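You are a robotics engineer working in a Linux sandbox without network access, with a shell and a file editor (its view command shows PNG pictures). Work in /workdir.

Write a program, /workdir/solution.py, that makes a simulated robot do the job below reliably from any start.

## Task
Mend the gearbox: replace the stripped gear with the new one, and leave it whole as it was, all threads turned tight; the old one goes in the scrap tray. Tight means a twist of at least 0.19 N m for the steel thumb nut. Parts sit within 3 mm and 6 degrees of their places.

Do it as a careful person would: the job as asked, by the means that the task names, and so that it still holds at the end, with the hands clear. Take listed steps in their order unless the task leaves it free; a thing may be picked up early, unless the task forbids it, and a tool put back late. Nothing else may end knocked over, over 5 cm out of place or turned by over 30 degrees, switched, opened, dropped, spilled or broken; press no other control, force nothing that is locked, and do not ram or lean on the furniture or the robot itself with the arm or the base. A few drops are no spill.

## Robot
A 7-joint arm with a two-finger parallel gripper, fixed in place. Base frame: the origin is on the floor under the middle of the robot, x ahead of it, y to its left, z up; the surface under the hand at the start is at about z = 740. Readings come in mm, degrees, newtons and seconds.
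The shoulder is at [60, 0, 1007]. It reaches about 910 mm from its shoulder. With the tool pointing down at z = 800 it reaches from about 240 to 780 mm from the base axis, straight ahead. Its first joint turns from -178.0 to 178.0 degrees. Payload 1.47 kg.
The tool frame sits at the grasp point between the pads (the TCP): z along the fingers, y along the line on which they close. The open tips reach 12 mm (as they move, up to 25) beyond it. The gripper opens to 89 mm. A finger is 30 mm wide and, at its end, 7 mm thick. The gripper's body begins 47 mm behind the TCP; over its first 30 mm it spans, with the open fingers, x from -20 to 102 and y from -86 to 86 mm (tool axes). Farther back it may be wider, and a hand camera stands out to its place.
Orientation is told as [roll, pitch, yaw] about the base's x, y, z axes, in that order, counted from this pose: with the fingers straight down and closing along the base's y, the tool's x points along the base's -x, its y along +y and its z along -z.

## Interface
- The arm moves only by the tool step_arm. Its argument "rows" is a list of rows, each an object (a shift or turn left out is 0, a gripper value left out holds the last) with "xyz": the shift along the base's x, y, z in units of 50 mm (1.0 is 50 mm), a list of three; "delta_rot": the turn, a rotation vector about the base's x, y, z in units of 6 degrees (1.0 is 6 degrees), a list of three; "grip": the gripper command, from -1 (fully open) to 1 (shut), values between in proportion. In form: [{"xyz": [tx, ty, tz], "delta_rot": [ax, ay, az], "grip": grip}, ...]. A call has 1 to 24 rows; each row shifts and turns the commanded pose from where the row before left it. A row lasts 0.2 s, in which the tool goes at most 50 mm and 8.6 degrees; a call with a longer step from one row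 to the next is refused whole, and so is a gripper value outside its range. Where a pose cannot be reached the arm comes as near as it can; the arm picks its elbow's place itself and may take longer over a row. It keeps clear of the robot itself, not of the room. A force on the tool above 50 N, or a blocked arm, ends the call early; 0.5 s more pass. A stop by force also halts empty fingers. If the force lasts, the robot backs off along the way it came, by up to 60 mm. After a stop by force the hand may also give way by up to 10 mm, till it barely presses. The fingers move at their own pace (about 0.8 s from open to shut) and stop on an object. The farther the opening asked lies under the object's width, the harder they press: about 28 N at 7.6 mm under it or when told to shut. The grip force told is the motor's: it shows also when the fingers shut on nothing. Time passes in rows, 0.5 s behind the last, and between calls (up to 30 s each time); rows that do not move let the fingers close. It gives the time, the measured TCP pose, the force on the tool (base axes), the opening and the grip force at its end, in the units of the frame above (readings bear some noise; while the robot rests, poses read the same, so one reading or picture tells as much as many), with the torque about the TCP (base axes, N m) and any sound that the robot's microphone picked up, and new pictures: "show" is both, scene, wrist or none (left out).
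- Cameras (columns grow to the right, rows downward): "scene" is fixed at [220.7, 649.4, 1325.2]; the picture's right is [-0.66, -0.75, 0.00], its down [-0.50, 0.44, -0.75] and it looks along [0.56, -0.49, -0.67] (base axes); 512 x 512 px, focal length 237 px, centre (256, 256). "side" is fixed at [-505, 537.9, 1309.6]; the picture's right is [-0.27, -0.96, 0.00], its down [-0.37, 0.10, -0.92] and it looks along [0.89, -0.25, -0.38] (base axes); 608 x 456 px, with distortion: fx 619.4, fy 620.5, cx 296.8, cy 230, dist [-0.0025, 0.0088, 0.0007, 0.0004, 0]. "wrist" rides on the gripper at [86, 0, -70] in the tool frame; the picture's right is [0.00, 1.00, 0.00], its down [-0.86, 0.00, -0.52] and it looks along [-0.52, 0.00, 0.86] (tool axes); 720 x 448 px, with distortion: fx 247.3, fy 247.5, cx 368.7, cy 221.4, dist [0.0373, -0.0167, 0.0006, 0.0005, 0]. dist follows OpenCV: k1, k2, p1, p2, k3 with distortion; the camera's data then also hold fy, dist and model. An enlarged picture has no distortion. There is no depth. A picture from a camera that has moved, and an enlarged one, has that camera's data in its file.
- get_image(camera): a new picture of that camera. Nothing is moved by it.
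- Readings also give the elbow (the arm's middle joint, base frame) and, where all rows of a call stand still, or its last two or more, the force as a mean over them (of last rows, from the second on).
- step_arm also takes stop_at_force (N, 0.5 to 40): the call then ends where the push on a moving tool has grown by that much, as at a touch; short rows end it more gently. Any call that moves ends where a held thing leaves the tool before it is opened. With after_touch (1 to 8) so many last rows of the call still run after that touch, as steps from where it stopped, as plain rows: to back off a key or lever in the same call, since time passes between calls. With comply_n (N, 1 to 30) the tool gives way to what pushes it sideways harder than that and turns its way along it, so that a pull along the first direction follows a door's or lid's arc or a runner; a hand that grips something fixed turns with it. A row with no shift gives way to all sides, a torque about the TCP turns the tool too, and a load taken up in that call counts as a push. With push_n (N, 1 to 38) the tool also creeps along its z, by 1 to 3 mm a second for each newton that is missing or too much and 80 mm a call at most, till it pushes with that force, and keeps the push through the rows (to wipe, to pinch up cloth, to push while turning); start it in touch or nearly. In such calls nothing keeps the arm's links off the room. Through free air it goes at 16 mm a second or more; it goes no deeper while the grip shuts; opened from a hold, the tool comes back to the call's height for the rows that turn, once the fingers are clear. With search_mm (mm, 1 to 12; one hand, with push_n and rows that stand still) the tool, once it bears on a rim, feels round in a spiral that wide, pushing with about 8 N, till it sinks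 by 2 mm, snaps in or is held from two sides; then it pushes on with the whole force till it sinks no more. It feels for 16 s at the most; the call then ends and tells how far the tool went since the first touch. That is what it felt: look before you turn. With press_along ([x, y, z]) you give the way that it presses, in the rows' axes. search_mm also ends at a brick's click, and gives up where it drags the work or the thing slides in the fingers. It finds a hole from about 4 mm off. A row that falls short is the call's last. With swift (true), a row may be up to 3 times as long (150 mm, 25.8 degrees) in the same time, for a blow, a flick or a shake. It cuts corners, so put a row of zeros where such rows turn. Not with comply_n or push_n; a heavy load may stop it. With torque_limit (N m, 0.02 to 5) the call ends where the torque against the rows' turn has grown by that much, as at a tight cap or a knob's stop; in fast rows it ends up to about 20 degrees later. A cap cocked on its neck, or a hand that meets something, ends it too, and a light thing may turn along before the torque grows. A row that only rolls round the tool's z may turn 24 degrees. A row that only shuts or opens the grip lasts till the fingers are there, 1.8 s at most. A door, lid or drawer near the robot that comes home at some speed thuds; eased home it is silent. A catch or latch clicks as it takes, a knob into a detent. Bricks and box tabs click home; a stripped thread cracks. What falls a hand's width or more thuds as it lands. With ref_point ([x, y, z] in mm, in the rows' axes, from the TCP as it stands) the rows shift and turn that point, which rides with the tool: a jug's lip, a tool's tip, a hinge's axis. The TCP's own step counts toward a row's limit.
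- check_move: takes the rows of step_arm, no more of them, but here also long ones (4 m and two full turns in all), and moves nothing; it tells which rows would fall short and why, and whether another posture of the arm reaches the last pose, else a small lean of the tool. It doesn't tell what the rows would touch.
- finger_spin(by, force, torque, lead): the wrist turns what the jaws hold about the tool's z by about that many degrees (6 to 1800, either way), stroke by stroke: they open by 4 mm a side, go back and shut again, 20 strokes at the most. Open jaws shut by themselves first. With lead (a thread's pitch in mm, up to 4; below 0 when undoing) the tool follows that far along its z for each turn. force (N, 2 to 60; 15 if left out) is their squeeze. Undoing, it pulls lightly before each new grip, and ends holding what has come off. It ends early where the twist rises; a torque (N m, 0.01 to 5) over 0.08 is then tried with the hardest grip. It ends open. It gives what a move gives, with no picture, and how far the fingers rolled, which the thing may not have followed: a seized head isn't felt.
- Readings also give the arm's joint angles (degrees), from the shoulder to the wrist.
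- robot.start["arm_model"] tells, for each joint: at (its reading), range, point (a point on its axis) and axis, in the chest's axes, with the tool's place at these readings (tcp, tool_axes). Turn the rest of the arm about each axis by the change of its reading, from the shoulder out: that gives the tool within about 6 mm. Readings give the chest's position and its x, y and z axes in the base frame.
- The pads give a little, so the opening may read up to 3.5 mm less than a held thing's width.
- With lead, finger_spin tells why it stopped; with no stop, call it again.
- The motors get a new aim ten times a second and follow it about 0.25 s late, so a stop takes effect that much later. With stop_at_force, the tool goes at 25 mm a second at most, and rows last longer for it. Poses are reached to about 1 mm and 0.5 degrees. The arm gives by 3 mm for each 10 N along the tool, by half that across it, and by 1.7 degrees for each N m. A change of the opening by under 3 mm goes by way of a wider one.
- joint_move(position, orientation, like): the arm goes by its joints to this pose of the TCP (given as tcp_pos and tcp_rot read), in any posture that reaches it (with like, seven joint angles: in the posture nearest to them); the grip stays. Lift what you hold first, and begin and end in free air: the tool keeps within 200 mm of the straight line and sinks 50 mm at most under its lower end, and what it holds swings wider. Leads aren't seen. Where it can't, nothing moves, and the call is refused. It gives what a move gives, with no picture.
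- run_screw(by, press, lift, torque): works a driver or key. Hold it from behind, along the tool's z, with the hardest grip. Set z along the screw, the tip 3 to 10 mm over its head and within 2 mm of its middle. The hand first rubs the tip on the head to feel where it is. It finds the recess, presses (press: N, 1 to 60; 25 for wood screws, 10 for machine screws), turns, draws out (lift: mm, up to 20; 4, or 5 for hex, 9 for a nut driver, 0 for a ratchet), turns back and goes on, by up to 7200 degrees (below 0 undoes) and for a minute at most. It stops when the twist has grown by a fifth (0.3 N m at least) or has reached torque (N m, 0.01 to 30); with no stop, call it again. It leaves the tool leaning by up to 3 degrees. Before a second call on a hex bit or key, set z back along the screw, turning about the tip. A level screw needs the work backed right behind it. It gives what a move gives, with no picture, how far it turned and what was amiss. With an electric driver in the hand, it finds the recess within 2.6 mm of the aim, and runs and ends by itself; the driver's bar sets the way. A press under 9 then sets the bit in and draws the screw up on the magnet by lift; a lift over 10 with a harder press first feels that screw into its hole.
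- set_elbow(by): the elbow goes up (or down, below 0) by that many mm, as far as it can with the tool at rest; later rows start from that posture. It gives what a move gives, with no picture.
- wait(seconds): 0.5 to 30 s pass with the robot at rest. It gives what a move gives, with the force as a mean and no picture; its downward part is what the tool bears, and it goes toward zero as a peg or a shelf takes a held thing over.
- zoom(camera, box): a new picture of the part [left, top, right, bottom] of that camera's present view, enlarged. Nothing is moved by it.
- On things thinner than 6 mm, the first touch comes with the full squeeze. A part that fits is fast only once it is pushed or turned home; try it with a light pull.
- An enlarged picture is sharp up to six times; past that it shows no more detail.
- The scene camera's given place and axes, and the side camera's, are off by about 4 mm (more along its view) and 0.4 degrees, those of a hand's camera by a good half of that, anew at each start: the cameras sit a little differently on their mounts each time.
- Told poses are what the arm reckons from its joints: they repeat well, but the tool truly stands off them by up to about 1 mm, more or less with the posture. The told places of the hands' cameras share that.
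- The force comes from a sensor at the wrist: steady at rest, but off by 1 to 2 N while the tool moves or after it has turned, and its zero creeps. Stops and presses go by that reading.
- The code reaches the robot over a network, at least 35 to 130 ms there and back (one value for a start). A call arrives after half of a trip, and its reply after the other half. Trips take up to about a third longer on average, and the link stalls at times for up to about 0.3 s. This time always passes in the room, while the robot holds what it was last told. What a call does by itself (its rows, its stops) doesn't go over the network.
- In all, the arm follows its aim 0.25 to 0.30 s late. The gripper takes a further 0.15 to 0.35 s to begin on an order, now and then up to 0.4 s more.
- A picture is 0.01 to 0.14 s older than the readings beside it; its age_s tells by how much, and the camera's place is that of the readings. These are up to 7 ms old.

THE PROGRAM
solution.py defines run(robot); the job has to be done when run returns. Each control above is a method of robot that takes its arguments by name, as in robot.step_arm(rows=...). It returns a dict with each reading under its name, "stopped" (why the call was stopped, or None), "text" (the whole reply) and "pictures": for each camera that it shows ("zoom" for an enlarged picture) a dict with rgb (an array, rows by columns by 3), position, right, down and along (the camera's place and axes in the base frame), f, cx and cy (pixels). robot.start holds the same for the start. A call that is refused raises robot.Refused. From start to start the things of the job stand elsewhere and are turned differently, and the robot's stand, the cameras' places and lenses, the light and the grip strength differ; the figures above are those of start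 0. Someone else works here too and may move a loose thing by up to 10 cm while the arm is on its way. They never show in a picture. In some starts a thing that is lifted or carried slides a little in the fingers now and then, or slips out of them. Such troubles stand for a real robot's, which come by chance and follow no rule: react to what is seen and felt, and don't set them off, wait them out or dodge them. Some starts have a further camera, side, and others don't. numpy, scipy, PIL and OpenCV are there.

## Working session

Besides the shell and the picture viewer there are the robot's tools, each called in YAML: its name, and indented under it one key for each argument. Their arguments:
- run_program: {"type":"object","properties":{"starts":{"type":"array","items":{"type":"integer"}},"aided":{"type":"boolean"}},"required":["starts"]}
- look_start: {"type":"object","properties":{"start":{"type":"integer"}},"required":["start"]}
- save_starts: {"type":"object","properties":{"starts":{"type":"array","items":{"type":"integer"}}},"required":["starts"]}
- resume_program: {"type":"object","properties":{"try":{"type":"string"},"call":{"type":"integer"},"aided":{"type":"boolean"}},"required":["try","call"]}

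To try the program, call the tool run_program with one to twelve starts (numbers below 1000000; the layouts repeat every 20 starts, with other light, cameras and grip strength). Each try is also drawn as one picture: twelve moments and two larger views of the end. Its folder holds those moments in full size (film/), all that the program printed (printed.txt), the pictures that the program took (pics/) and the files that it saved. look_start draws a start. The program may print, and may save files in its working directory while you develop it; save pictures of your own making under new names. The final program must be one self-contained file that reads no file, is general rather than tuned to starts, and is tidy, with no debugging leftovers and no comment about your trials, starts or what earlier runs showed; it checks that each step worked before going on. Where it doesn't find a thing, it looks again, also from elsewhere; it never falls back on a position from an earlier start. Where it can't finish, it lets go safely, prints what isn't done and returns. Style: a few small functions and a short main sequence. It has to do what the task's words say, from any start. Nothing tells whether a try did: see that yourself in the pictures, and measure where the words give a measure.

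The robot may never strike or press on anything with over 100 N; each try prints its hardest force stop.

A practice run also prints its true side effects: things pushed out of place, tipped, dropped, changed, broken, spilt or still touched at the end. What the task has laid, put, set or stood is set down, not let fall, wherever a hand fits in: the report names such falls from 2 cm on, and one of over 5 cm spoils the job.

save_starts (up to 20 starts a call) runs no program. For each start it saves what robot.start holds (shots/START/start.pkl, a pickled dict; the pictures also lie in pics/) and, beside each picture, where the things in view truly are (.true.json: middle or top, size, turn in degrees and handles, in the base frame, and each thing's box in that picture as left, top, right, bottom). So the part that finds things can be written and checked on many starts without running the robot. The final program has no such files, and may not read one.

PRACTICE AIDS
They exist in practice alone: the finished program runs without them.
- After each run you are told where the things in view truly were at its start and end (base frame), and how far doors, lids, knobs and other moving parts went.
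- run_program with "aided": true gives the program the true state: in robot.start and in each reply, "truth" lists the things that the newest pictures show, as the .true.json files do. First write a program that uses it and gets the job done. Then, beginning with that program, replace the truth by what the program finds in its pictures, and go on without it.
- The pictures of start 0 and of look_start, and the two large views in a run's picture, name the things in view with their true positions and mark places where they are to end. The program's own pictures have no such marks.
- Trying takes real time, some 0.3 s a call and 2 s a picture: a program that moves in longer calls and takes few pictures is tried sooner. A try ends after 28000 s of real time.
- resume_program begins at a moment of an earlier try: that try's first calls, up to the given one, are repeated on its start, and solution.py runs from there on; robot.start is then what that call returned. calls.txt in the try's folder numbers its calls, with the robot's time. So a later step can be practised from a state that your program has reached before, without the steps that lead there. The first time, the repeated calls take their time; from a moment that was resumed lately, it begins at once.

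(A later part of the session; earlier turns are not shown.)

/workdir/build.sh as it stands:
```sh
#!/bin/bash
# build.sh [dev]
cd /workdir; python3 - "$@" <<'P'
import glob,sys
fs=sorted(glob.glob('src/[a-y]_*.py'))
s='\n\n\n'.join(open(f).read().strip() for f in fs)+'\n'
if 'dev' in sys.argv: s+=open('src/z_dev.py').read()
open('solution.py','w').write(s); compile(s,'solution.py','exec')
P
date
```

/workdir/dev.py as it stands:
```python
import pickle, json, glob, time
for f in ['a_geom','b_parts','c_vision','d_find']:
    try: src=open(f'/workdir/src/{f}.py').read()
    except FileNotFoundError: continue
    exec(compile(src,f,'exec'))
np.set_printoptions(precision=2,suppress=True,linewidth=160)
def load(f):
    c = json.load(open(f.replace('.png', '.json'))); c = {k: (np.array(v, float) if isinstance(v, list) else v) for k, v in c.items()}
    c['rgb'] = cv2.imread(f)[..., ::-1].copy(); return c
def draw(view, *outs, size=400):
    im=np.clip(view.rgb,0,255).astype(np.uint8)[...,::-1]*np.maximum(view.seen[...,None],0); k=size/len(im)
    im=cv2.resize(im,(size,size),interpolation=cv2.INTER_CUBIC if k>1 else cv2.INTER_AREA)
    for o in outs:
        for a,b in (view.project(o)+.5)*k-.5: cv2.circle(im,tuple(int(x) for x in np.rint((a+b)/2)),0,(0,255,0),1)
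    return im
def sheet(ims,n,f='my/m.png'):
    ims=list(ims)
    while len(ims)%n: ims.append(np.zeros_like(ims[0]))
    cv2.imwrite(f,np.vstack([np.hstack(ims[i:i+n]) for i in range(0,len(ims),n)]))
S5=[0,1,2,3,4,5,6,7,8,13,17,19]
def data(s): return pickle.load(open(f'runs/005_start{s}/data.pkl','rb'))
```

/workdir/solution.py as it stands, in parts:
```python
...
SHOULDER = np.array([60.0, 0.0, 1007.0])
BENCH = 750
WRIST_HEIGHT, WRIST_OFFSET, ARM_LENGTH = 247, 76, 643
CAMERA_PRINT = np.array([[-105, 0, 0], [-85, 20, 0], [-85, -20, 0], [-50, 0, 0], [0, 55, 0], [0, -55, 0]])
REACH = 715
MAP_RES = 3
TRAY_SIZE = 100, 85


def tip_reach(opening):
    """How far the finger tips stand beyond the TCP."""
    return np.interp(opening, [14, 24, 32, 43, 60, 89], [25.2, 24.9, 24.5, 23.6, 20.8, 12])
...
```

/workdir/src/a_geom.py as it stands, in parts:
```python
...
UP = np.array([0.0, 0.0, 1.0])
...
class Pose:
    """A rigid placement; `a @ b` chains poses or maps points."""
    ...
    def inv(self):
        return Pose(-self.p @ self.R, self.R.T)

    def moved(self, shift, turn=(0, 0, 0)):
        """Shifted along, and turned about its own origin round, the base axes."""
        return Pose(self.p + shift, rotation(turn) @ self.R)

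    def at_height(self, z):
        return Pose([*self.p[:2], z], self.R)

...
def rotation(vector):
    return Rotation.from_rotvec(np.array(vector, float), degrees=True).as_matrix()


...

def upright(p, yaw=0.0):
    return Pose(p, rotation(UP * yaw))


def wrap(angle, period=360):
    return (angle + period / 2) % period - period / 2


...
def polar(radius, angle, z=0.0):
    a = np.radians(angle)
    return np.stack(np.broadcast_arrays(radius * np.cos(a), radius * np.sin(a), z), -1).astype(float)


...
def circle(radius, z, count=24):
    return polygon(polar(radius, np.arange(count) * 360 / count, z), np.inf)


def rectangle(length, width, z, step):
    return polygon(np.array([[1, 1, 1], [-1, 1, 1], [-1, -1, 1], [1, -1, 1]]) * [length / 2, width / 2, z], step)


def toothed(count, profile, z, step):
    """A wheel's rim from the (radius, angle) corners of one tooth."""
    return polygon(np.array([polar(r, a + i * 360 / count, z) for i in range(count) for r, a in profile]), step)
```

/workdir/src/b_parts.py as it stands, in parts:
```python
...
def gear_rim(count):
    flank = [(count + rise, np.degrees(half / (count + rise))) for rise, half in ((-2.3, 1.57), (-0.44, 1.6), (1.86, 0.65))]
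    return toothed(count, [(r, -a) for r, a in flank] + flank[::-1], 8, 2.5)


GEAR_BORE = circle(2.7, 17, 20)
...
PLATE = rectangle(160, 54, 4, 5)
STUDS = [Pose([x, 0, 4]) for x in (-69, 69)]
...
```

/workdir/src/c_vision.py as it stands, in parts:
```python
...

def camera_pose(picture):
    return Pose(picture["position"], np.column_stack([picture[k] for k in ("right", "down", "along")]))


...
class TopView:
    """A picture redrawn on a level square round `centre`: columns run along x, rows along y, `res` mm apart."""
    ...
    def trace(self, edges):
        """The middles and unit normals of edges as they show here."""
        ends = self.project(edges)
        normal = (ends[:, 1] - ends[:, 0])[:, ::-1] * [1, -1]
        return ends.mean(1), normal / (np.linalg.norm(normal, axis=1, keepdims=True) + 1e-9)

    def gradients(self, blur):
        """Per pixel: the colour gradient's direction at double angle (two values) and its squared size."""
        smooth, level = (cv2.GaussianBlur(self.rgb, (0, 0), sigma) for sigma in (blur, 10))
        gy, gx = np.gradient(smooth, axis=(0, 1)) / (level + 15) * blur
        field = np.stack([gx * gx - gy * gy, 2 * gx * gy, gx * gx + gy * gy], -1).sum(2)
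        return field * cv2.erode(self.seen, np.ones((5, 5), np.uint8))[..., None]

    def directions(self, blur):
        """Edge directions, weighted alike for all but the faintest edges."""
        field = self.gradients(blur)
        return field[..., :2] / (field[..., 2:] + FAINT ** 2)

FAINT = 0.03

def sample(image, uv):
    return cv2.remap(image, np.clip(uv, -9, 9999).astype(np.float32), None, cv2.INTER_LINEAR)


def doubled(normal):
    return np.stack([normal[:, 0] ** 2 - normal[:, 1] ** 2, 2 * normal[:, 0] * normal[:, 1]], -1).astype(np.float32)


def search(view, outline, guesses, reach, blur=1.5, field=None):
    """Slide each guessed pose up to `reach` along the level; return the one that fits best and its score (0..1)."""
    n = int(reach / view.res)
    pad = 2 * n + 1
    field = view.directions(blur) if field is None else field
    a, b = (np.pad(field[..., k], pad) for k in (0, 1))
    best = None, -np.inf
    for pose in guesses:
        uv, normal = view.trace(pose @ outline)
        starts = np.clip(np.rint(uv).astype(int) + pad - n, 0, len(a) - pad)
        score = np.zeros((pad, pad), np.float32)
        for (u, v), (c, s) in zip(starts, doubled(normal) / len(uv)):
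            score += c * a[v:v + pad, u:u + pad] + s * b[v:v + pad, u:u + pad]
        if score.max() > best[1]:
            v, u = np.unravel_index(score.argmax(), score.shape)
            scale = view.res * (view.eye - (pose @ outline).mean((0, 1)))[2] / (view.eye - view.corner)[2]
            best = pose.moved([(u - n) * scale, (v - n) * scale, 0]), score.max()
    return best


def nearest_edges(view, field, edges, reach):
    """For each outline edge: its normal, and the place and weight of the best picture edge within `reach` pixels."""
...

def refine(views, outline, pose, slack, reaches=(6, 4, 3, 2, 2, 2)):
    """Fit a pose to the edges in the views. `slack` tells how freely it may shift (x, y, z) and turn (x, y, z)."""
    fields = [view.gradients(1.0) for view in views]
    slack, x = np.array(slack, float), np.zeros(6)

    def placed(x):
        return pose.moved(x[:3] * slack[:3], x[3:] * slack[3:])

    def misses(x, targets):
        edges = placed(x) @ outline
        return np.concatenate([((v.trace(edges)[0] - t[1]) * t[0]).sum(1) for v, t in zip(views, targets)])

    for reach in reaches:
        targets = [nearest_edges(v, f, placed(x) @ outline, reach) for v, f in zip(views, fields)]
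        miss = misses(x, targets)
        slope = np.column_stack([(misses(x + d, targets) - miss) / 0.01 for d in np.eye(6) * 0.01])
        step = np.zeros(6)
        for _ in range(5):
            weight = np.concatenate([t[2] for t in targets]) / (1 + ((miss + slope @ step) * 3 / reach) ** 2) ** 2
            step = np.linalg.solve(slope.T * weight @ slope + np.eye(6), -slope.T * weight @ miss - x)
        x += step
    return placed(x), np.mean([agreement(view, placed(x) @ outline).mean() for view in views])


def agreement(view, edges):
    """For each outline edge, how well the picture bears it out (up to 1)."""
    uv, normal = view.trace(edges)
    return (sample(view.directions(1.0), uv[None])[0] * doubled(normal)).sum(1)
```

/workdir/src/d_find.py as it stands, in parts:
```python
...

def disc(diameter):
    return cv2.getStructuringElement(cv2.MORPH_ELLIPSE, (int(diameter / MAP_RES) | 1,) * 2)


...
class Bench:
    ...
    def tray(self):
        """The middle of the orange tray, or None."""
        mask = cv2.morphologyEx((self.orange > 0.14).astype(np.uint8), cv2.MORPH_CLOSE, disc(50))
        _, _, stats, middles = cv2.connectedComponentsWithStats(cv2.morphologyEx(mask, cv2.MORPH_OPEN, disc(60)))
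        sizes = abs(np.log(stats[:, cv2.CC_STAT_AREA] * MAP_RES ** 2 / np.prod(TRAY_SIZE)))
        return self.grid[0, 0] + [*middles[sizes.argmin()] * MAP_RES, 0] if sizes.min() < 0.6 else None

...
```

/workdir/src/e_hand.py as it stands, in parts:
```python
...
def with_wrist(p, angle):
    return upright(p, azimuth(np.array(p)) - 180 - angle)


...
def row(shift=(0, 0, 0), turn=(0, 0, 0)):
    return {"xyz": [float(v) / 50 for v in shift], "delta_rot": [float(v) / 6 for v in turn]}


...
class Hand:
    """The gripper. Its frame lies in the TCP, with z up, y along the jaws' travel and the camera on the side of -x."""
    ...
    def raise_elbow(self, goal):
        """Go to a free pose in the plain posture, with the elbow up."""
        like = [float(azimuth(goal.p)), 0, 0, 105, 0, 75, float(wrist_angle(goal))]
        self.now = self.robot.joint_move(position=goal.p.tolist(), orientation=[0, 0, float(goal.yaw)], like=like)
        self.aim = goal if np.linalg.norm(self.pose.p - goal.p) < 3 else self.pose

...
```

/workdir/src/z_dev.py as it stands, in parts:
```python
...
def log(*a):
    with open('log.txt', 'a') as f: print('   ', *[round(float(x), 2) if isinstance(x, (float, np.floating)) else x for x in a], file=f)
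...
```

View /workdir/my/m2.png

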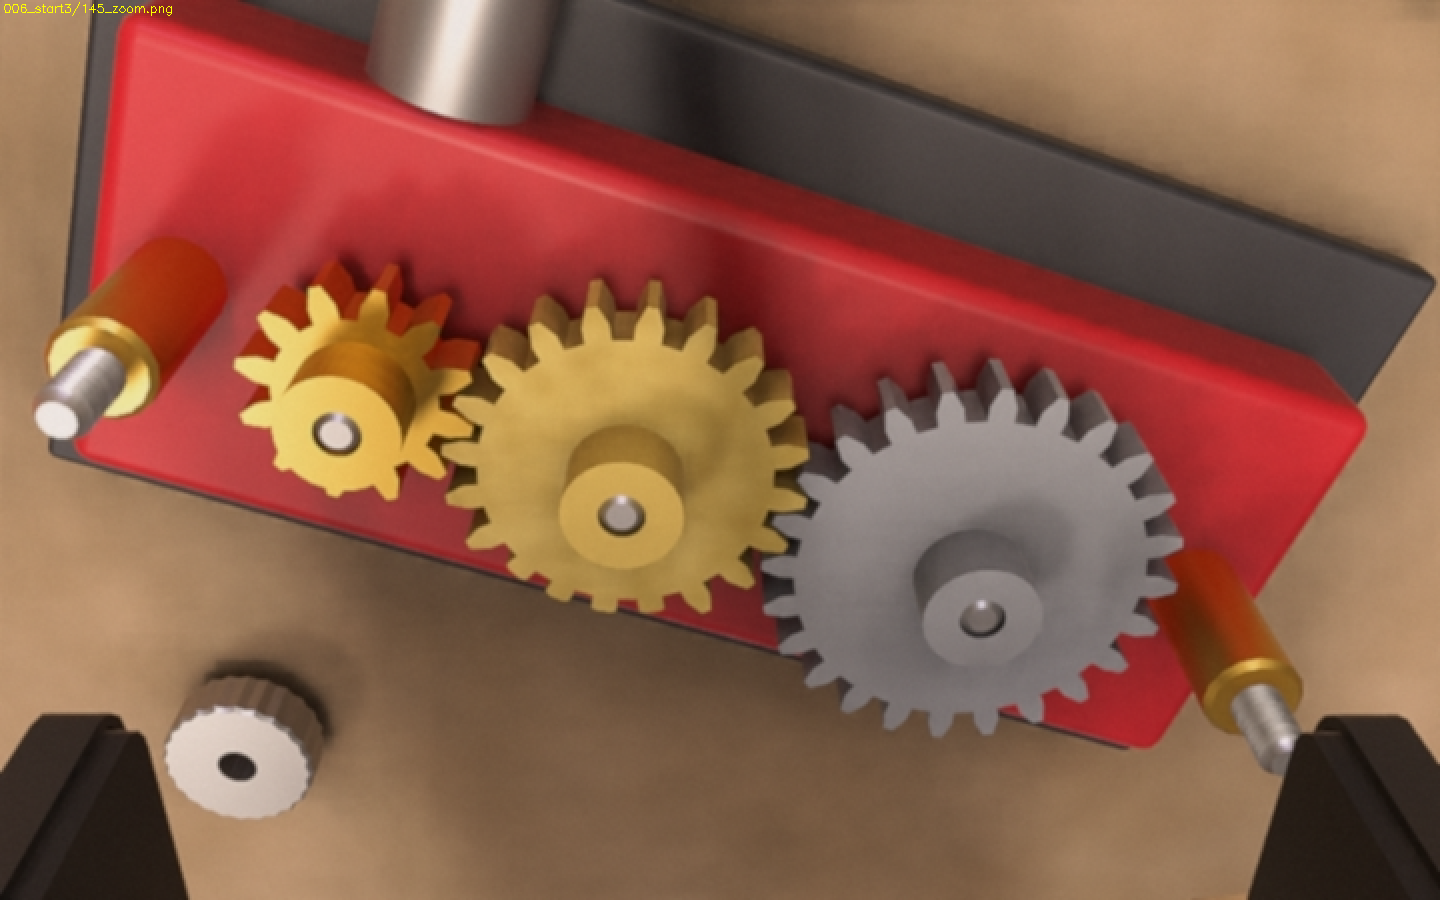

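```bash
cd /workdir && cp src/f_job.py my/f_job_draft.py && cat > src/f_job.py <<'E'
def run(robot):
    hand = Hand(robot)
    hand.raise_elbow(with_wrist([450, 240, 950], 0))
    log('round x .04')
    for _ in range(4): robot.step_arm(rows=[row([.04, 0, 0], [0, 0, .04])] * 24)
    log('round y .07')
    for _ in range(4): robot.step_arm(rows=[row([0, .07, 0], [0.014, 0, .07])] * 24)
    hand.raise_elbow(with_wrist([450, 240, 960], 0))
    log('steps x .2')
    for _ in range(10): robot.step_arm(rows=[row([.2, 0, 0])])
    for _ in range(10): robot.step_arm(rows=[row([-.2, 0, 0])])
    log('away and back')
    for d in ([3,0,0],[-3,0,0],[0,3,0],[0,-3,0],[0,0,3],[0,0,-3],[0,0,3],[0,0,10],[0,0,10]):
        robot.step_arm(rows=[row(d), row(), row(-np.array(d))])
    log('descend')
    for _ in range(8): r = robot.step_arm(rows=[row([0, 0, -1])]*2)
    print(r['text']); print(r.keys())
E
./build.sh dev; python3 - <<'E'
import json,glob
for s in range(20):
    t=json.load(open(glob.glob(f'/workdir/shots/{s}/pics/*scene.true.json')[0]))
    L=t if isinstance(t,list) else t.get('things',t)
    if s==0: print(L)
    print(s,[(x['name'][:12],x['size']) for x in L if 'gear' in x['name'] and 'box' not in x['name']])
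E
```

```text
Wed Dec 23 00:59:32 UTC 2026
[{'name': 'gearbox housing', 'centre': [564.0, 287.0, 784.0], 'size': [180.0, 102.0, 66.0], 'yaw': -35.0, 'tilt': 0, 'foot_top_z': [751.0, 817.0], 'box': [256, 263, 293, 311]}, {'name': 'large gear', 'centre': [588.0, 263.0, 796.0], 'size': [51.0, 51.0, 17.0], 'yaw': -35.0, 'tilt': 0, 'foot_top_z': [788.0, 805.0]}, {'name': 'new gear', 'centre': [734.0, 144.0, 759.0], 'size': [43.0, 43.0, 17.0], 'yaw': 57.0, 'tilt': 0, 'foot_top_z': [751.0, 768.0], 'box': [262, 238, 273, 247]}, {'name': 'gear cover', 'centre': [561.0, 282.0, 815.0], 'size': [160.0, 54.0, 18.0], 'yaw': -35.0, 'tilt': 0, 'foot_top_z': [806.0, 824.0], 'box': [262, 256, 288, 296]}, {'name': 'steel thumb nut', 'centre': [504.0, 322.0, 817.0], 'size': [25.0, 24.0, 14.0], 'yaw': -35.0, 'tilt': 0, 'foot_top_z': [810.0, 824.0], 'box': [273, 285, 283, 294]}, {'name': 'steel thumb nut', 'centre': [617.0, 242.0, 817.0], 'size': [25.0, 24.0, 14.0], 'yaw': -35.0, 'tilt': 0, 'foot_top_z': [810.0, 824.0], 'box': [267, 252, 275, 260]}, {'name': 'scrap', 'top': [426.0, 409.0, 755.0], 'size': [94.0, 79.0], 'yaw': 98.0}, {'name': 'scrap tray', 'centre': [426.0, 409.0, 765.0], 'size': [100.0, 85.0, 28.0], 'yaw': 98.0, 'tilt': 0, 'foot_top_z': [751.0, 779.0], 'box': [250, 315, 299, 365]}, {'name': 'brown work mat', 'centre': [527.0, 286.0, 745.0], 'size': [560.0, 245.0, 11.0], 'yaw': -45.0, 'tilt': 0, 'foot_top_z': [740.0, 751.0], 'box': [225, 237, 337, 400]}]
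0 [('large gear', [51.0, 51.0, 17.0]), ('new gear', [43.0, 43.0, 17.0]), ('gear cover', [160.0, 54.0, 18.0])]
1 [('large gear', [51.0, 51.0, 17.0]), ('new gear', [43.0, 43.0, 17.0]), ('gear cover', [160.0, 54.0, 18.0]), ('stripped gea', [43.0, 41.0, 17.0])]
2 [('large gear', [51.0, 51.0, 17.0]), ('new gear', [43.0, 43.0, 17.0]), ('gear cover', [160.0, 54.0, 18.0]), ('stripped gea', [43.0, 41.0, 17.0])]
3 [('large gear', [51.0, 51.0, 17.0]), ('new gear', [43.0, 43.0, 17.0]), ('gear cover', [160.0, 54.0, 18.0]), ('stripped gea', [43.0, 41.0, 17.0])]
4 [('large gear', [51.0, 51.0, 17.0]), ('new gear', [43.0, 43.0, 17.0]), ('gear cover', [160.0, 54.0, 18.0]), ('stripped gea', [43.0, 41.0, 17.0])]
5 [('large gear', [51.0, 51.0, 17.0]), ('new gear', [43.0, 43.0, 17.0]), ('gear cover', [160.0, 54.0, 18.0]), ('stripped gea', [43.0, 41.0, 17.0])]
6 [('large gear', [51.0, 51.0, 17.0]), ('new gear', [43.0, 43.0, 17.0]), ('gear cover', [160.0, 54.0, 18.0]), ('stripped gea', [43.0, 41.0, 17.0])]
7 [('large gear', [51.0, 51.0, 17.0]), ('new gear', [43.0, 43.0, 17.0]), ('gear cover', [160.0, 54.0, 18.0]), ('stripped gea', [43.0, 41.0, 17.0])]
8 [('large gear', [51.0, 51.0, 17.0]), ('new gear', [43.0, 43.0, 17.0]), ('gear cover', [160.0, 54.0, 18.0]), ('stripped gea', [43.0, 41.0, 17.0])]
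9 [('large gear', [51.0, 51.0, 17.0]), ('new gear', [43.0, 43.0, 17.0]), ('gear cover', [160.0, 54.0, 18.0]), ('stripped gea', [43.0, 41.0, 17.0])]
10 [('large gear', [51.0, 51.0, 17.0]), ('new gear', [43.0, 43.0, 17.0]), ('gear cover', [160.0, 54.0, 18.0]), ('stripped gea', [43.0, 41.0, 17.0])]
11 [('large gear', [51.0, 51.0, 17.0]), ('new gear', [43.0, 43.0, 17.0]), ('gear cover', [160.0, 54.0, 18.0]), ('stripped gea', [43.0, 41.0, 17.0])]
12 [('large gear', [51.0, 51.0, 17.0]), ('new gear', [43.0, 43.0, 17.0]), ('gear cover', [160.0, 54.0, 18.0]), ('stripped gea', [43.0, 41.0, 17.0])]
13 [('large gear', [51.0, 51.0, 17.0]), ('new gear', [43.0, 43.0, 17.0]), ('gear cover', [160.0, 54.0, 18.0]), ('stripped gea', [43.0, 41.0, 17.0])]
14 [('large gear', [51.0, 51.0, 17.0]), ('new gear', [43.0, 43.0, 17.0]), ('gear cover', [160.0, 54.0, 18.0]), ('stripped gea', [43.0, 41.0, 17.0])]
15 [('large gear', [51.0, 51.0, 17.0]), ('new gear', [43.0, 43.0, 17.0]), ('gear cover', [160.0, 54.0, 18.0]), ('stripped gea', [43.0, 41.0, 17.0])]
16 [('large gear', [51.0, 51.0, 17.0]), ('new gear', [43.0, 43.0, 17.0]), ('gear cover', [160.0, 54.0, 18.0]), ('stripped gea', [43.0, 41.0, 17.0])]
17 [('large gear', [51.0, 51.0, 17.0]), ('new gear', [43.0, 43.0, 17.0]), ('gear cover', [160.0, 54.0, 18.0]), ('stripped gea', [43.0, 41.0, 17.0])]
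18 [('large gear', [51.0, 51.0, 17.0]), ('new gear', [43.0, 43.0, 17.0]), ('gear cover', [160.0, 54.0, 18.0]), ('stripped gea', [43.0, 41.0, 17.0])]
19 [('large gear', [51.0, 51.0, 17.0]), ('new gear', [43.0, 43.0, 17.0]), ('gear cover', [160.0, 54.0, 18.0]), ('stripped gea', [43.0, 41.0, 17.0])]
```

run_program:
  starts: [3]

```text
start 3: the program ran to its end; ended at 84 s after 47 calls; force stops 0; side effects: none; picture: runs/007_start3/film.png
truly, at the start (base frame, mm): gearbox housing middle [447.0, 269.0, 784.0], turned -73.0 degrees; brass pinion middle [429.0, 310.0, 796.0], turned -73.0 degrees; large gear middle [451.0, 236.0, 796.0], turned -73.0 degrees; new gear middle [530.0, 138.0, 759.0], turned 15.0 degrees; gear cover middle [442.0, 267.0, 815.0], turned -73.0 degrees; steel thumb nut middle [422.0, 334.0, 817.0], turned -73.0 degrees; steel thumb nut middle [462.0, 201.0, 817.0], turned -73.0 degrees; stripped gear middle [439.0, 279.0, 796.0], turned -73.0 degrees; scrap top [351.0, 432.0, 755.0], turned -46.0 degrees; scrap tray middle [351.0, 432.0, 765.0], turned -46.0 degrees; brown work mat middle [453.0, 246.0, 745.0], turned -46.0 degrees
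truly, at the end (base frame, mm): gearbox housing middle [447.0, 269.0, 784.0], turned -73.0 degrees; brass pinion middle [429.0, 310.0, 796.0], turned -73.0 degrees; large gear middle [451.0, 236.0, 796.0], turned -73.0 degrees; new gear middle [530.0, 138.0, 759.0], turned 15.0 degrees; gear cover middle [442.0, 267.0, 815.0], turned -73.0 degrees; steel thumb nut middle [422.0, 334.0, 817.0], turned -73.0 degrees; steel thumb nut middle [462.0, 201.0, 817.0], turned -73.0 degrees; stripped gear middle [439.0, 279.0, 796.0], turned -73.0 degrees; scrap top [351.0, 432.0, 755.0], turned -46.0 degrees; brown work mat middle [453.0, 246.0, 745.0], turned -46.0 degrees; scrap tray middle [351.0, 432.0, 765.0], turned -46.0 degrees; gearbox leaflet middle [684.0, 448.0, 873.0], turned -62.0 degrees
t: 83.7
tcp_pos: [450.0, 239.9, 944.1]
tcp_rot: [0.0, -0.1, -148.5]
ft_force: [0.6, -0.2, 0.4]
moment: [0.03, 0.1, -0.01]
gripper_width: 88.8
finger_force: 0.0
joint angles: [35.3, -0.8, -3.6, 121.7, -0.1, 59.2, 0.1]
elbow: [100.9, 25.1, 1301.0]
joints allow a turn about the tool's z of: [170.0, -170.0]
chest position: [-0.1, -0.2, 1006.9]
chest axes: [[1.0, 0.0, 0.0], [0.0, 1.0, 0.0], [0.0, 0.0, 1.0]]
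dict_keys(['stopped', 'text', 't', 'tcp_pos', 'tcp_rot', 'ft_force', 'moment', 'gripper_width', 'finger_force', 'joint angles', 'elbow', "joints allow a turn about the tool's z of", 'chest position', 'chest axes', 'pictures'])
```

```bash
cd /workdir && cut -d'F' -f1 runs/007_start3/log.txt; head -5 runs/007_start3/calls.txt | cut -c1-250
```

```text
1 t3 450.4 240.0 949.9 | -0.2 0.0 -148.4 
    round x .04
2 t8 450.0 240.3 950.0 | -0.1 0.0 -147.3 
3 t14 450.0 240.3 950.0 | -0.1 0.0 -146.8 
4 t19 450.0 240.2 950.0 | -0.1 0.0 -145.8 
5 t25 450.0 240.2 950.1 | -0.1 0.0 -144.8 
    round y .07
6 t30 450.3 242.5 950.1 | -0.1 0.0 -142.7 
7 t36 449.7 244.2 950.0 | -0.2 0.3 -141.4 
8 t41 450.3 247.4 950.2 | -0.4 0.8 -139.4 
9 t46 450.2 249.4 949.8 | -0.9 0.6 -137.9 
10 t48 450.6 239.9 960.5 | 0.0 0.0 -148.6 
    steps x .2
11 t48 450.6 240.2 960.4 | 0.0 -0.1 -148.5 
12 t49 450.5 240.2 960.4 | 0.0 -0.1 -148.5 
13 t50 450.5 240.2 960.4 | 0.0 -0.1 -148.5 
14 t51 450.5 240.2 960.4 | 0.0 -0.1 -148.5 
15 t52 451.2 239.4 960.3 | 0.0 -0.1 -148.5 
16 t52 451.1 239.6 960.3 | 0.0 -0.1 -148.5 
17 t53 451.1 239.5 960.3 | 0.0 -0.1 -148.5 
18 t54 451.1 239.6 960.3 | 0.0 -0.1 -148.5 
19 t55 451.1 239.5 960.3 | 0.0 -0.1 -148.5 
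20 t56 452.7 240.1 960.6 | 0.0 -0.1 -148.5 
21 t57 452.0 239.8 960.1 | 0.0 -0.1 -148.5 
22 t57 452.0 239.9 960.1 | 0.0 -0.1 -148.5 
23 t58 452.0 239.9 960.1 | 0.0 -0.1 -148.5 
24 t59 452.0 239.8 960.1 | 0.0 -0.1 -148.5 
25 t60 451.0 240.5 960.3 | 0.0 -0.1 -148.5 
26 t61 451.1 240.4 960.4 | 0.0 -0.1 -148.5 
27 t62 450.3 239.4 960.1 | 0.0 -0.1 -148.5 
28 t63 450.3 239.5 960.2 | 0.0 -0.1 -148.5 
29 t63 450.3 239.5 960.2 | 0.0 -0.1 -148.5 
30 t64 449.5 240.3 960.4 | 0.0 -0.1 -148.5 
    away and back
31 t66 450.1 239.9 959.4 | 0.0 -0.1 -148.5 
32 t67 450.0 240.0 959.4 | 0.0 -0.1 -148.5 
33 t68 449.8 240.6 959.8 | 0.0 -0.1 -148.5 
34 t69 449.6 239.9 959.8 | 0.0 -0.1 -148.5 
35 t71 449.7 239.8 959.8 | 0.0 -0.1 -148.5 
36 t72 449.8 239.9 959.9 | 0.0 -0.1 -148.5 
37 t73 449.9 239.9 960.1 | 0.0 -0.1 -148.5 
38 t74 450.1 239.9 960.2 | 0.0 -0.1 -148.5 
39 t76 450.3 239.9 959.9 | 0.0 -0.1 -148.5 
    descend
40 t76 450.3 240.1 958.1 | 0.0 -0.1 -148.5 
41 t78 450.4 240.1 955.9 | 0.0 -0.1 -148.5 
42 t79 450.5 240.2 953.8 | 0.0 -0.1 -148.5 
43 t80 450.5 240.1 951.5 | 0.0 -0.1 -148.5 
44 t81 449.7 240.0 949.7 | 0.0 -0.1 -148.5 
45 t82 450.1 239.8 947.4 | 0.0 -0.1 -148.5 
46 t83 450.0 239.9 945.6 | 0.0 -0.1 -148.5 
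47 t84 450.0 239.9 944.1 | 0.0 -0.1 -148.5 
1 3.1 s joint_move
2 8.5 s step_arm
3 13.9 s step_arm
4 19.3 s step_arm
5 24.8 s step_arm
```

```bash
cd /workdir && cat >> dev.py <<'E'
def un(x):
    if isinstance(x,dict) and x.get('_cls')=='Pose': return Pose(x['p'],x['R'])
    if isinstance(x,dict): return {k:un(v) for k,v in x.items()}
    if isinstance(x,list): return [un(v) for v in x]
    return x
def run_data(r): return un(pickle.load(open(glob.glob(f'/workdir/runs/{r}/data.pkl')[0],'rb')))
E
cat > t8.py <<'E'
exec(open('dev.py').read())
D=run_data('006_start3')
cover=D['cover'][0]; print(cover.p,cover.yaw)
ims=[]
vs=[TopView(p,cover@(-10*UP),95,0.2) for p in D['open']]
outs=[]
for n,x in ((12,-44),(20,-12),(24,32)):
    o=np.concatenate([gear_rim(n), circle(7.1, 17), GEAR_BORE])
    g,s=search(vs[1],o,[cover@upright([x,0,-18],a) for a in np.arange(0,360/n,1.5)],3)
    g,s=refine(vs,o,g,[2,2,2,0,0,3]); l=cover.inv()@g; print(n,l.p,wrap(l.yaw,360/n),s); outs.append(g@o)
for x in (-69,69):
  for r,z in ((2.0,11),(2.2,11),(2.4,11),(5.5,0),(6,0),(5,0)):
    o=circle(r,z)
    for v in vs:
        g,s=search(v,o,[cover@Pose([x,0,0])],3); g,s=refine([v],o,g,[2,2,0,0,0,0],(3,2,2));print(x,r,z,(cover.inv()@g).p,round(s,2),end=' | ')
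    print()
ims=[draw(v,*outs,size=750) for v in vs]
for p,c in ((D['coveron'][0],cover),(D['covergrip'][0],cover)):
    v=TopView(p,c@(4*UP),95,0.25)
    o=np.concatenate([PLATE,rectangle(60,14,18,4)]+[s@circle(4,0) for s in STUDS])
    ims.append(draw(v,c@o,size=750))
ims=[ (255*(i/255)**.7).astype(np.uint8) for i in ims]
sheet(ims,2)
for s in range(20):
    L=[]
    for f in glob.glob(f'shots/{s}/pics/*.true.json'): L+=json.load(open(f))
    lf=[x for x in L if 'leaflet' in x['name']]
    if not lf: print(s,'none'); continue
    lf=lf[0]; P=upright(lf['centre'],lf['yaw']).inv()
    print(s,lf['size'],sorted({round(np.linalg.norm(np.maximum(abs(P@x['centre'])[:2]-np.array(lf['size'][:2])/2,0))) for x in L if 'nut' in x['name']}),end='; ')
E
python3 t8.py
```

```text
[441.5  267.22 805.  ] -73.28564275426119
12 [-43.44  -0.41 -17.94] -0.45151547456974583 0.853654
20 [-10.97  -0.64 -17.86] 8.58448220132744 0.85467327
24 [ 33.52  -0.89 -17.83] -0.3251619458459496 0.9055836
-69 2.0 11 [-68.57  -0.23   0.  ] 0.98 | -69 2.0 11 [-68.5   -0.32   0.  ] 0.97 | 
-69 2.2 11 [-68.44  -0.35   0.  ] 0.92 | -69 2.2 11 [-68.66  -0.27   0.  ] 0.92 | 
-69 2.4 11 [-68.24   0.02   0.  ] 0.88 | -69 2.4 11 [-68.89  -0.24   0.  ] 0.53 | 
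-69 5.5 0 [-68.41  -0.49   0.  ] 0.95 | -69 5.5 0 [-68.53  -0.66   0.  ] 0.67 | 
-69 6 0 [-69.66  -0.67   0.  ] 0.78 | -69 6 0 [-68.23   0.23   0.  ] 0.65 | 
-69 5 0 [-68.32  -0.02   0.  ] 0.9 | -69 5 0 [-68.21  -0.22   0.  ] 0.47 | 
69 2.0 11 [70.7  -3.17  0.  ] 0.0 | 69 2.0 11 [70.71 -3.17  0.  ] 0.0 | 
69 2.2 11 [70.7  -3.17  0.  ] 0.0 | 69 2.2 11 [70.71 -3.17  0.  ] 0.0 | 
69 2.4 11 [70.7  -3.17  0.  ] 0.0 | 69 2.4 11 [70.71 -3.17  0.  ] 0.0 | 
69 5.5 0 [68.09 -1.09  0.  ] 0.58 | 69 5.5 0 [68.46 -0.79  0.  ] 0.35 | 
69 6 0 [68.66 -1.16  0.  ] 0.62 | 69 6 0 [69.  -0.6  0. ] 0.34 | 
69 5 0 [68.26 -2.52  0.  ] 0.48 | 69 5 0 [67.57 -0.95  0.  ] 0.33 | Traceback (most recent call last):
  File "/workdir/t8.py", line 27, in <module>
    lf=[x for x in L if 'leaflet' in x['name']]
                                     ~^^^^^^^^
TypeError: string indices must be integers, not 'str'
```

View /workdir/my/m.png

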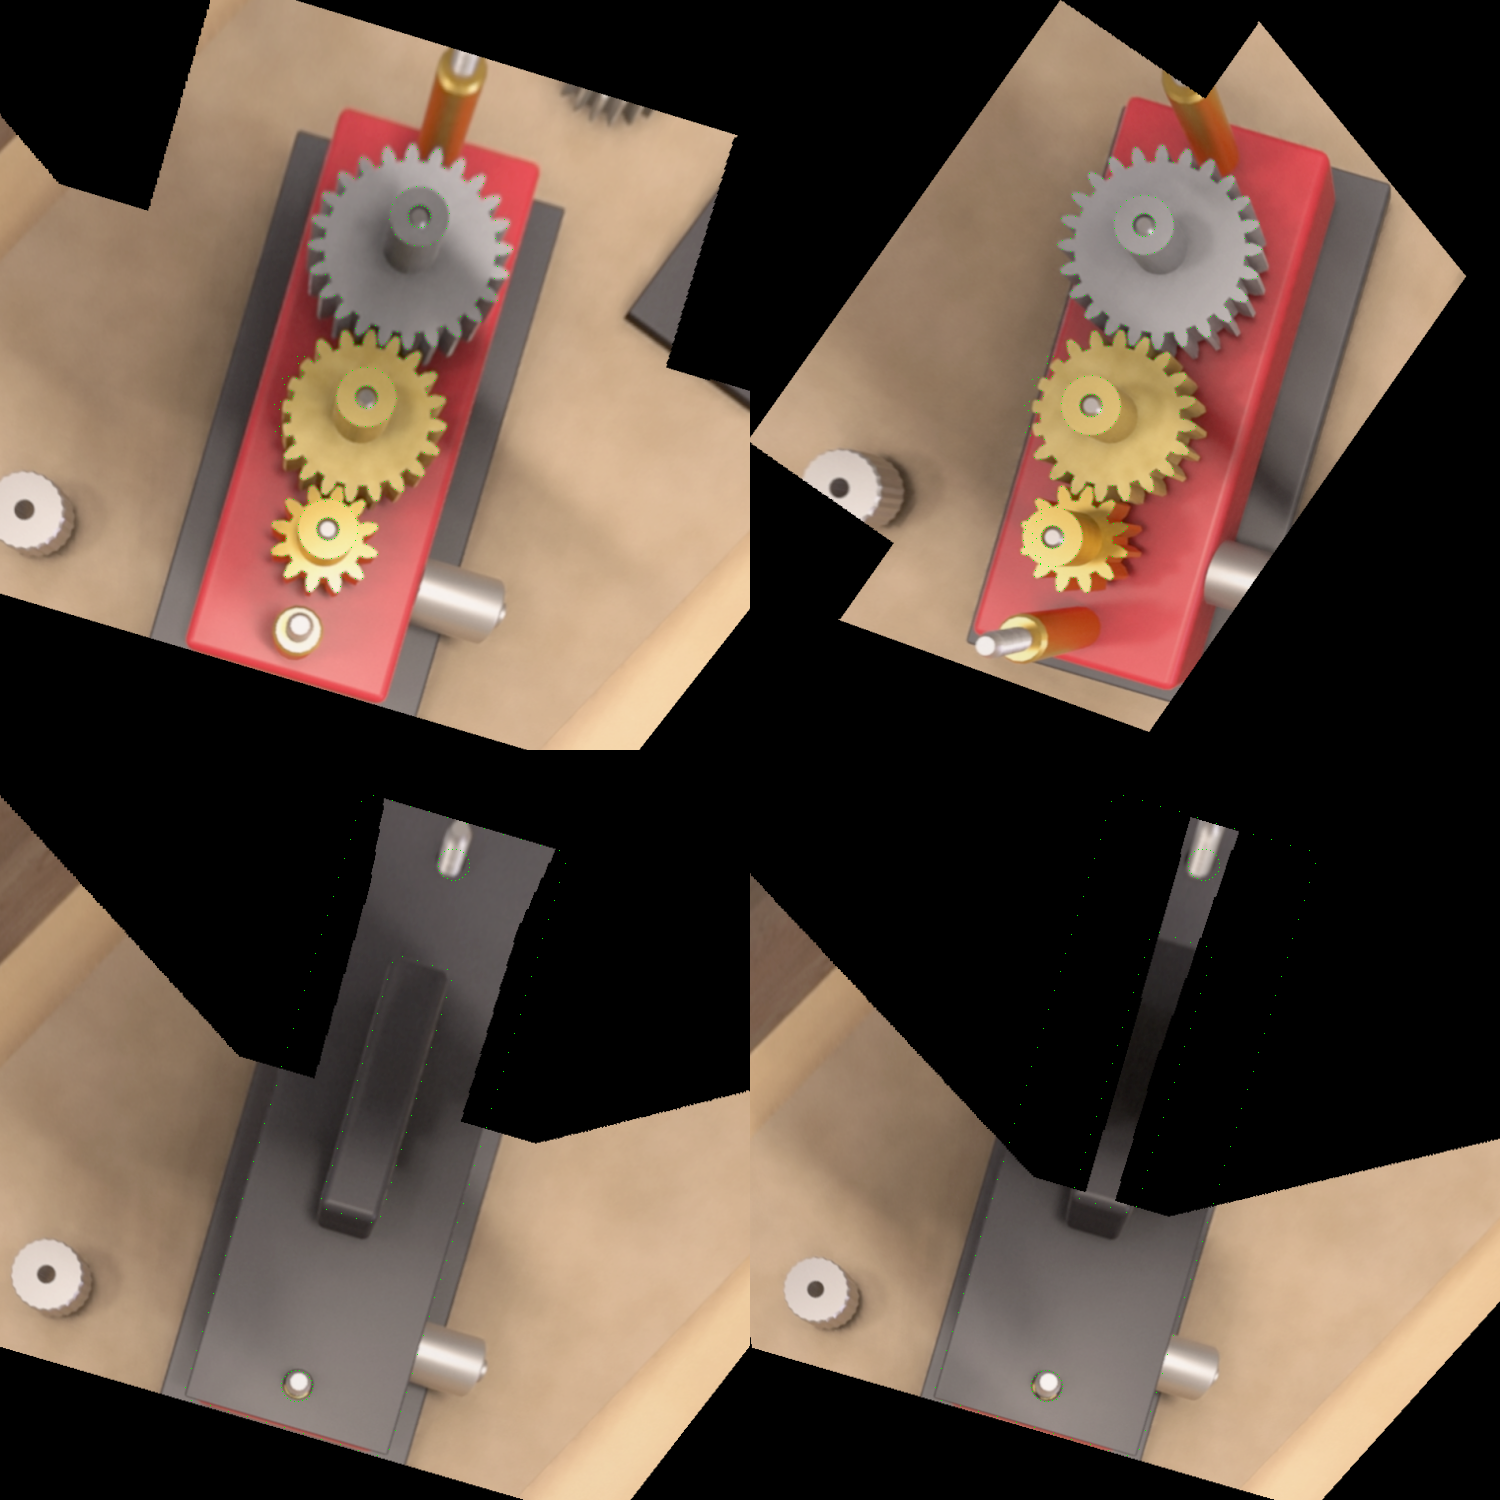

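```bash
cd /workdir && cat > t8.py <<'E'
exec(open('dev.py').read())
D=run_data('006_start3')
p=D['parked'][2]; c=D['place'][2]
v=TopView(p,c@(4*UP),95,0.4)
c,s=search(v,PLATE,[c],5); c,s=refine([v],PLATE,c,[2,2,0,0,0,2]); print(c.p-D['place'][2].p,s)
c2,s=refine([v],PLATE,c,[2,2,3,3,3,2]); print(c2.p-c.p,c2.tilt,s)
ims=[]
for st in STUDS:
    v=TopView(p,(c@st).p,14,0.06); ims.append(draw(v,c@st@circle(3.8,0,60),c@rectangle(160,54,4,.5),size=460))
cover=D['cover'][0]
v=TopView(D['covergrip'][0],(cover@STUDS[0]).p,14,0.06); ims.append(draw(v,cover@STUDS[0]@circle(3.8,0,60),cover@rectangle(160,54,4,.5),size=460))
ims=[ (255*(i/255)**.7).astype(np.uint8) for i in ims]
sheet(ims,3)
for s in range(20):
    L=[]
    for f in glob.glob(f'shots/{s}/pics/*.true.json'): L+=json.load(open(f))['things']
    lf=[x for x in L if 'leaflet' in x['name']]
    if not lf: print(s,'none'); continue
    lf=lf[0]; P=upright(lf['centre'],lf['yaw']).inv()
    print(s,lf['size'],sorted({round(np.linalg.norm(np.maximum(abs(P@x['centre'])[:2]-np.array(lf['size'][:2])/2,0))) for x in L if 'nut' in x['name']}),end='; ')
E
python3 t8.py
```

```text
[0.7  0.78 0.  ] 0.60862035
[-0.04  0.03 -0.02] 0.17308518846520063 0.6087142
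0 none
1 none
2 none
3 none
4 none
5 none
6 none
7 [420.0, 193.0, 265.0] [186, 200]; 8 none
9 [420.0, 193.0, 265.0] [225, 278]; 10 none
11 none
12 none
13 none
14 none
15 none
16 none
17 none
18 none
19 none
```

View /workdir/my/m.png

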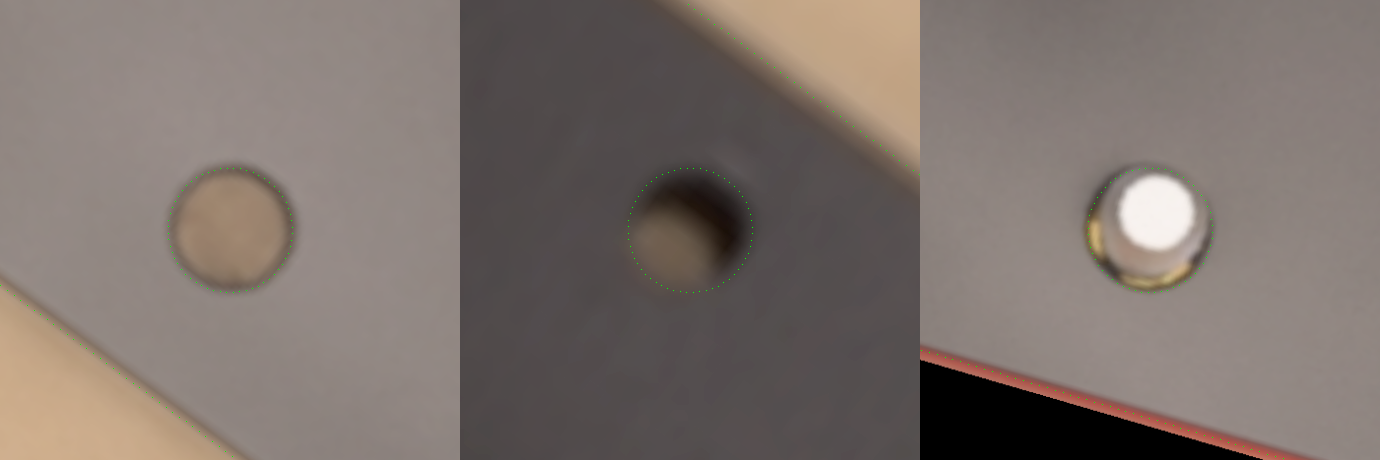

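```bash
cd /workdir && cat > src/b_parts.py <<'E'
# ---------------------------------------------------------------- the parts

def gear_rim(count):
    flank = [(count + rise, np.degrees(half / (count + rise))) for rise, half in ((-2.3, 1.57), (-0.44, 1.6), (1.86, 0.65))]
    return toothed(count, [(r, -a) for r, a in flank] + flank[::-1], 8, 2.5)


# The gearbox's frame is that of its cover when fitted.
STUDS = [Pose([x, 0, 4]) for x in (-69, 69)]
PINION_SEAT, GEAR_SEAT, WHEEL_SEAT = (Pose([x, 0, -18]) for x in (-44, -11.5, 33))
BOX_HEIGHT, RIB_HEIGHT, STUD_HEIGHT = 55, 18, 7
PITCH, THREAD_LENGTH = 1.0, 6.0
MAT_SIZE, MAT_THICKNESS = (560, 245), 11

GEAR_BORE = circle(2.7, 17, 20)
HUB = np.concatenate([circle(7.1, 17), GEAR_BORE])
NUT_BORE = circle(3.3, 14)
STUD_TOP = circle(2.05, STUD_HEIGHT)
PLATE = rectangle(160, 54, 4, 5)
CLOSED_BOX = np.concatenate([PLATE] + [stud @ circle(12, 14) for stud in STUDS])
OPEN_BOX = np.concatenate([PINION_SEAT @ HUB, WHEEL_SEAT @ HUB] + [stud @ STUD_TOP[::2] for stud in STUDS])

# outline: its edges, of which `sharp` are the most exact, about `top` above its underside; size: length and width;
# period: the turn after which it looks the same; grip: its width between the pads; tips: the finger tips' height on it.
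Kind = namedtuple("Kind", "outline sharp top size period grip tips")
GEAR = Kind(*[np.concatenate([gear_rim(20), HUB])] * 2, 17, (44, 44), 18, 14.2, 9.5)
NUT = Kind(np.concatenate([circle(11.85, 14, 36), NUT_BORE]), NUT_BORE, 14, (25, 25), 1, 24.3, 3)
COVER = Kind(*[np.concatenate([PLATE] + [stud @ circle(3.7, 0, 12) for stud in STUDS])] * 2, 4, (160, 54), 180, 14.1, 6.5)
TRAY = Kind(*[rectangle(100, 85, 28, 5)] * 2, 28, (100, 85), 180, None, None)


class Part:
    """A loose thing and the pose in which it was last seen."""

    def __init__(self, name, kind, pose=None):
        self.name, self.kind, self.pose = name, kind, pose
E
python3 - <<'E'
s=open('/workdir/src/c_vision.py').read()
s=s.replace("\nFAINT = 0.03\n","\n").replace("seeing\n\ndef camera_pose","seeing\n\nFAINT = 0.03\n\n\ndef camera_pose")
s=s.replace('''def search(view, outline, guesses, reach, blur=1.5, field=None):''','''def search(view, outline, guesses, reach, blur=1.5):''').replace("field = view.directions(blur) if field is None else field","field = view.directions(blur)")
i=s.index('def refine(')
s=s[:i]+'''def agreement(view, field, edges):
    """How well the picture bears out an outline (up to 1), leaving aside up to half of it where it is hidden."""
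    uv, normal = view.trace(edges)
    shown = max(sample(view.seen, uv[None]).sum(), len(uv) / 2)
    return (sample(field, uv[None])[0] * doubled(normal)).sum() / shown


def refine(view, outline, pose, slack, reaches=(6, 4, 3, 2, 2, 2)):
    """Fit a pose to the view's edges and score it. `slack` tells how freely it may shift (x, y, z) and turn (x, y, z)."""
    field, slack, x = view.gradients(1.0), np.array(slack, float), np.zeros(6)

    def placed(x):
        return pose.moved(x[:3] * slack[:3], x[3:] * slack[3:])

    for reach in reaches:
        normal, target, trust = nearest_edges(view, field, placed(x) @ outline, reach)
        miss, *varied = [((view.trace(placed(y) @ outline)[0] - target) * normal).sum(1) for y in (x, *(x + np.eye(6) / 100))]
        slope, step = 100 * (varied - miss), np.zeros(6)
        for _ in range(5):
            weight = trust / (1 + ((miss + step @ slope) * 3 / reach) ** 2) ** 2
            step = np.linalg.solve(slope * weight @ slope.T + np.eye(6), -slope * weight @ miss - x)
        x += step
    return placed(x), agreement(view, view.directions(1.0), placed(x) @ outline)


def best_fit(fits):
    return max(fits, key=lambda fit: fit[1])


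def spun(pose, period, step=2.5):
    """The pose in all its turns about its own axis."""
    return [pose.spun(wrap(angle, period)) for angle in np.arange(0, period, step)]


def part_view(picture, kind, pose, reach):
    return TopView(picture, pose @ (kind.top * UP), reach + 0.75 * kind.size[0], max(0.2, kind.size[0] / 300))


def tipped_gear(view, guess, reach):
    """A rough pose for a gear that may lie aslant: find its bore, then try all leans about that."""
    bore, field = search(view, GEAR_BORE, [guess], reach, 2)[0] @ (GEAR.top * UP), view.directions(2.5)
    sight = (bore - view.eye) / (view.eye - bore)[2]
    leans = [0 * UP] + [polar(lean, way) for lean in (8, 16, 24, 32) for way in np.arange(0, 360, 480 / lean)]
    guesses = [pose @ Pose(-GEAR.top * UP) for depth in (0, 5, 10) for lean in leans
               for pose in spun(Pose(bore + depth * sight, rotation(lean) @ guess.R), GEAR.period, 3)]
    return max(guesses, key=lambda pose: agreement(view, field, pose @ GEAR.outline))


def fit_loose(picture, kind, guess, reach):
    """The pose and score of a part that lies within `reach` of the guess, at any height and lean."""
    view, slack = part_view(picture, kind, guess, reach), [3, 3, 5, 5, 5, 5]
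    fit = refine(view, kind.outline, search(view, kind.outline, spun(guess, kind.period), reach, 2)[0], slack)
    if kind is GEAR and fit[1] < 0.75:
        return best_fit([fit, refine(view, kind.outline, tipped_gear(view, guess, reach), slack)])
    return fit


def fit_exactly(picture, kind, guess, reach):
    """The pose of a part that has the guess's height and lean."""
    view = part_view(picture, kind, guess, reach)
    pose, _ = search(view, kind.outline, spun(guess, min(kind.period, 18), 1.5), reach, 2)
    return refine(view, kind.sharp, pose, [2, 2, 0, 0, 0, 0 if kind is NUT else 3], (4, 3, 2, 2))[0]


def fit_closed_box(picture, near):
    view = TopView(picture, [*near[:2], BENCH + BOX_HEIGHT + 7], 260, 1.5)
    pose, _ = search(view, CLOSED_BOX, spun(Pose([*near[:2], BENCH + BOX_HEIGHT]), 180, 2), 150)
    return refine(view, CLOSED_BOX, pose, [3, 3, 5, 0, 0, 3], (3, 2, 2))


def fit_open_box(picture, guess, reach):
    """The open gearbox's pose, its score, and the pose in which the middle gear meshes with both of its neighbours."""
    view = TopView(picture, guess.p, 80 + reach, 0.25)
    ways = [pose for way in (guess, guess.spun(180)) for pose in spun(way, 12, 0.75)]
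    box, score = refine(view, OPEN_BOX, search(view, OPEN_BOX, ways, reach, 2)[0], [2, 2, 0, 0, 0, 2], (3, 2, 2))
    phases = []
    for teeth, seat in ((24, WHEEL_SEAT), (12, PINION_SEAT)):
        gear, _ = search(view, gear_rim(teeth), spun(box @ seat, 360 / teeth, 1), 1)
        gear, _ = refine(view, gear_rim(teeth), gear, [0.3, 0.3, 0, 0, 0, 3], (3, 2, 2))
        phases.append(GEAR.period / 2 - wrap(gear.yaw - box.yaw) * teeth / 20)
    log('phases', np.array(phases), score, box.p - guess.p, wrap(box.yaw - guess.yaw, 180))
    return box, score, box @ GEAR_SEAT.spun(phases[0] + wrap(phases[1] - phases[0], GEAR.period) / 2)
'''
open('/workdir/src/c_vision.py','w').write(s)
s=open('/workdir/src/a_geom.py').read()
s=s.replace('''    def at_height(self, z):''','''    def spun(self, angle):
        """Turned about its own z."""
        return Pose(self.p, self.R @ rotation(UP * angle))

    def at_height(self, z):''')
s=s.replace('''def upright(p''','''def slant(a, b):
    """The angle between the z axes of two poses."""
    return (a.inv() @ b).tilt


def upright(p''')
open('/workdir/src/a_geom.py','w').write(s)
s=open('/workdir/src/d_find.py').read()
s=s.replace('''whole

def disc''','''whole

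BENCH = 750
SHOULDER = np.array([60.0, 0.0, 1007.0])
REACH = 715
MAP_RES = 3
CAMERA_PRINT = np.array([[-105, 0, 0], [-85, 20, 0], [-85, -20, 0], [-50, 0, 0], [0, 55, 0], [0, -55, 0]])


def disc''').replace('TRAY_SIZE','TRAY.size')
open('/workdir/src/d_find.py','w').write(s)
E
cat >> dev.py <<'E'
def log(*a): print('   ',*a)
E
cat > t9.py <<'E'
exec(open('dev.py').read())
ims=[]
for s in S5:
    d=data(s)
    if s==0: print({k:(type(v),len(v)) for k,v in d.items()}, type(d['gear'][0]))
    t=[x for x in json.load(open(glob.glob(f'shots/{s}/pics/*scene.true.json')[0]))['things'] if x['name']=='new gear'][0]
    G=d['gear'] if isinstance(d['gear'],list) else [d['gear']]
    for p in G[:2]:
        t0=time.time()
        g=Pose([t['centre'][0]+5,t['centre'][1]-6,751])
        pose,sc=fit_loose(p,GEAR,g,22)
        print(s,pose@(8.5*UP)-t['centre'],round(pose.tilt,1),t['tilt'],round(sc,2),round(time.time()-t0,1))
        ims.append(draw(part_view(p,GEAR,g,10),pose@GEAR.outline,size=250))
sheet(ims,6)
D=run_data('006_start3'); cover=D['cover'][0]
for p in D['open']:
    t0=time.time(); b,sc,seat=fit_open_box(p,cover.spun(180),10); print(b.p,b.yaw,sc,wrap(seat.yaw-cover.yaw,18),time.time()-t0)
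for p,pl,k in zip(D['parked'],D['place'],(NUT,NUT,COVER)):
    t0=time.time(); pose,sc=fit_loose(p,k,pl,22); e=fit_exactly(p,k,pl,5); print(pose.p-pl.p,pose.tilt,sc,e.p-pl.p,e.yaw-pl.yaw,time.time()-t0)
E
python3 t9.py
```

```text
{'start': (<class 'dict'>, 16), 'over': (<class 'list'>, 4), 'cal': (<class 'list'>, 4), 'gear': (<class 'list'>, 2), 'truth': (<class 'dict'>, 12)} <class 'tuple'>Traceback (most recent call last):
  File "/workdir/t9.py", line 11, in <module>
    pose,sc=fit_loose(p,GEAR,g,22)
            ~~~~~~~~~^^^^^^^^^^^^^
  File "c_vision", line 149, in fit_loose
  File "c_vision", line 134, in part_view
  File "c_vision", line 25, in __init__
AttributeError: 'tuple' object has no attribute 'get'
```

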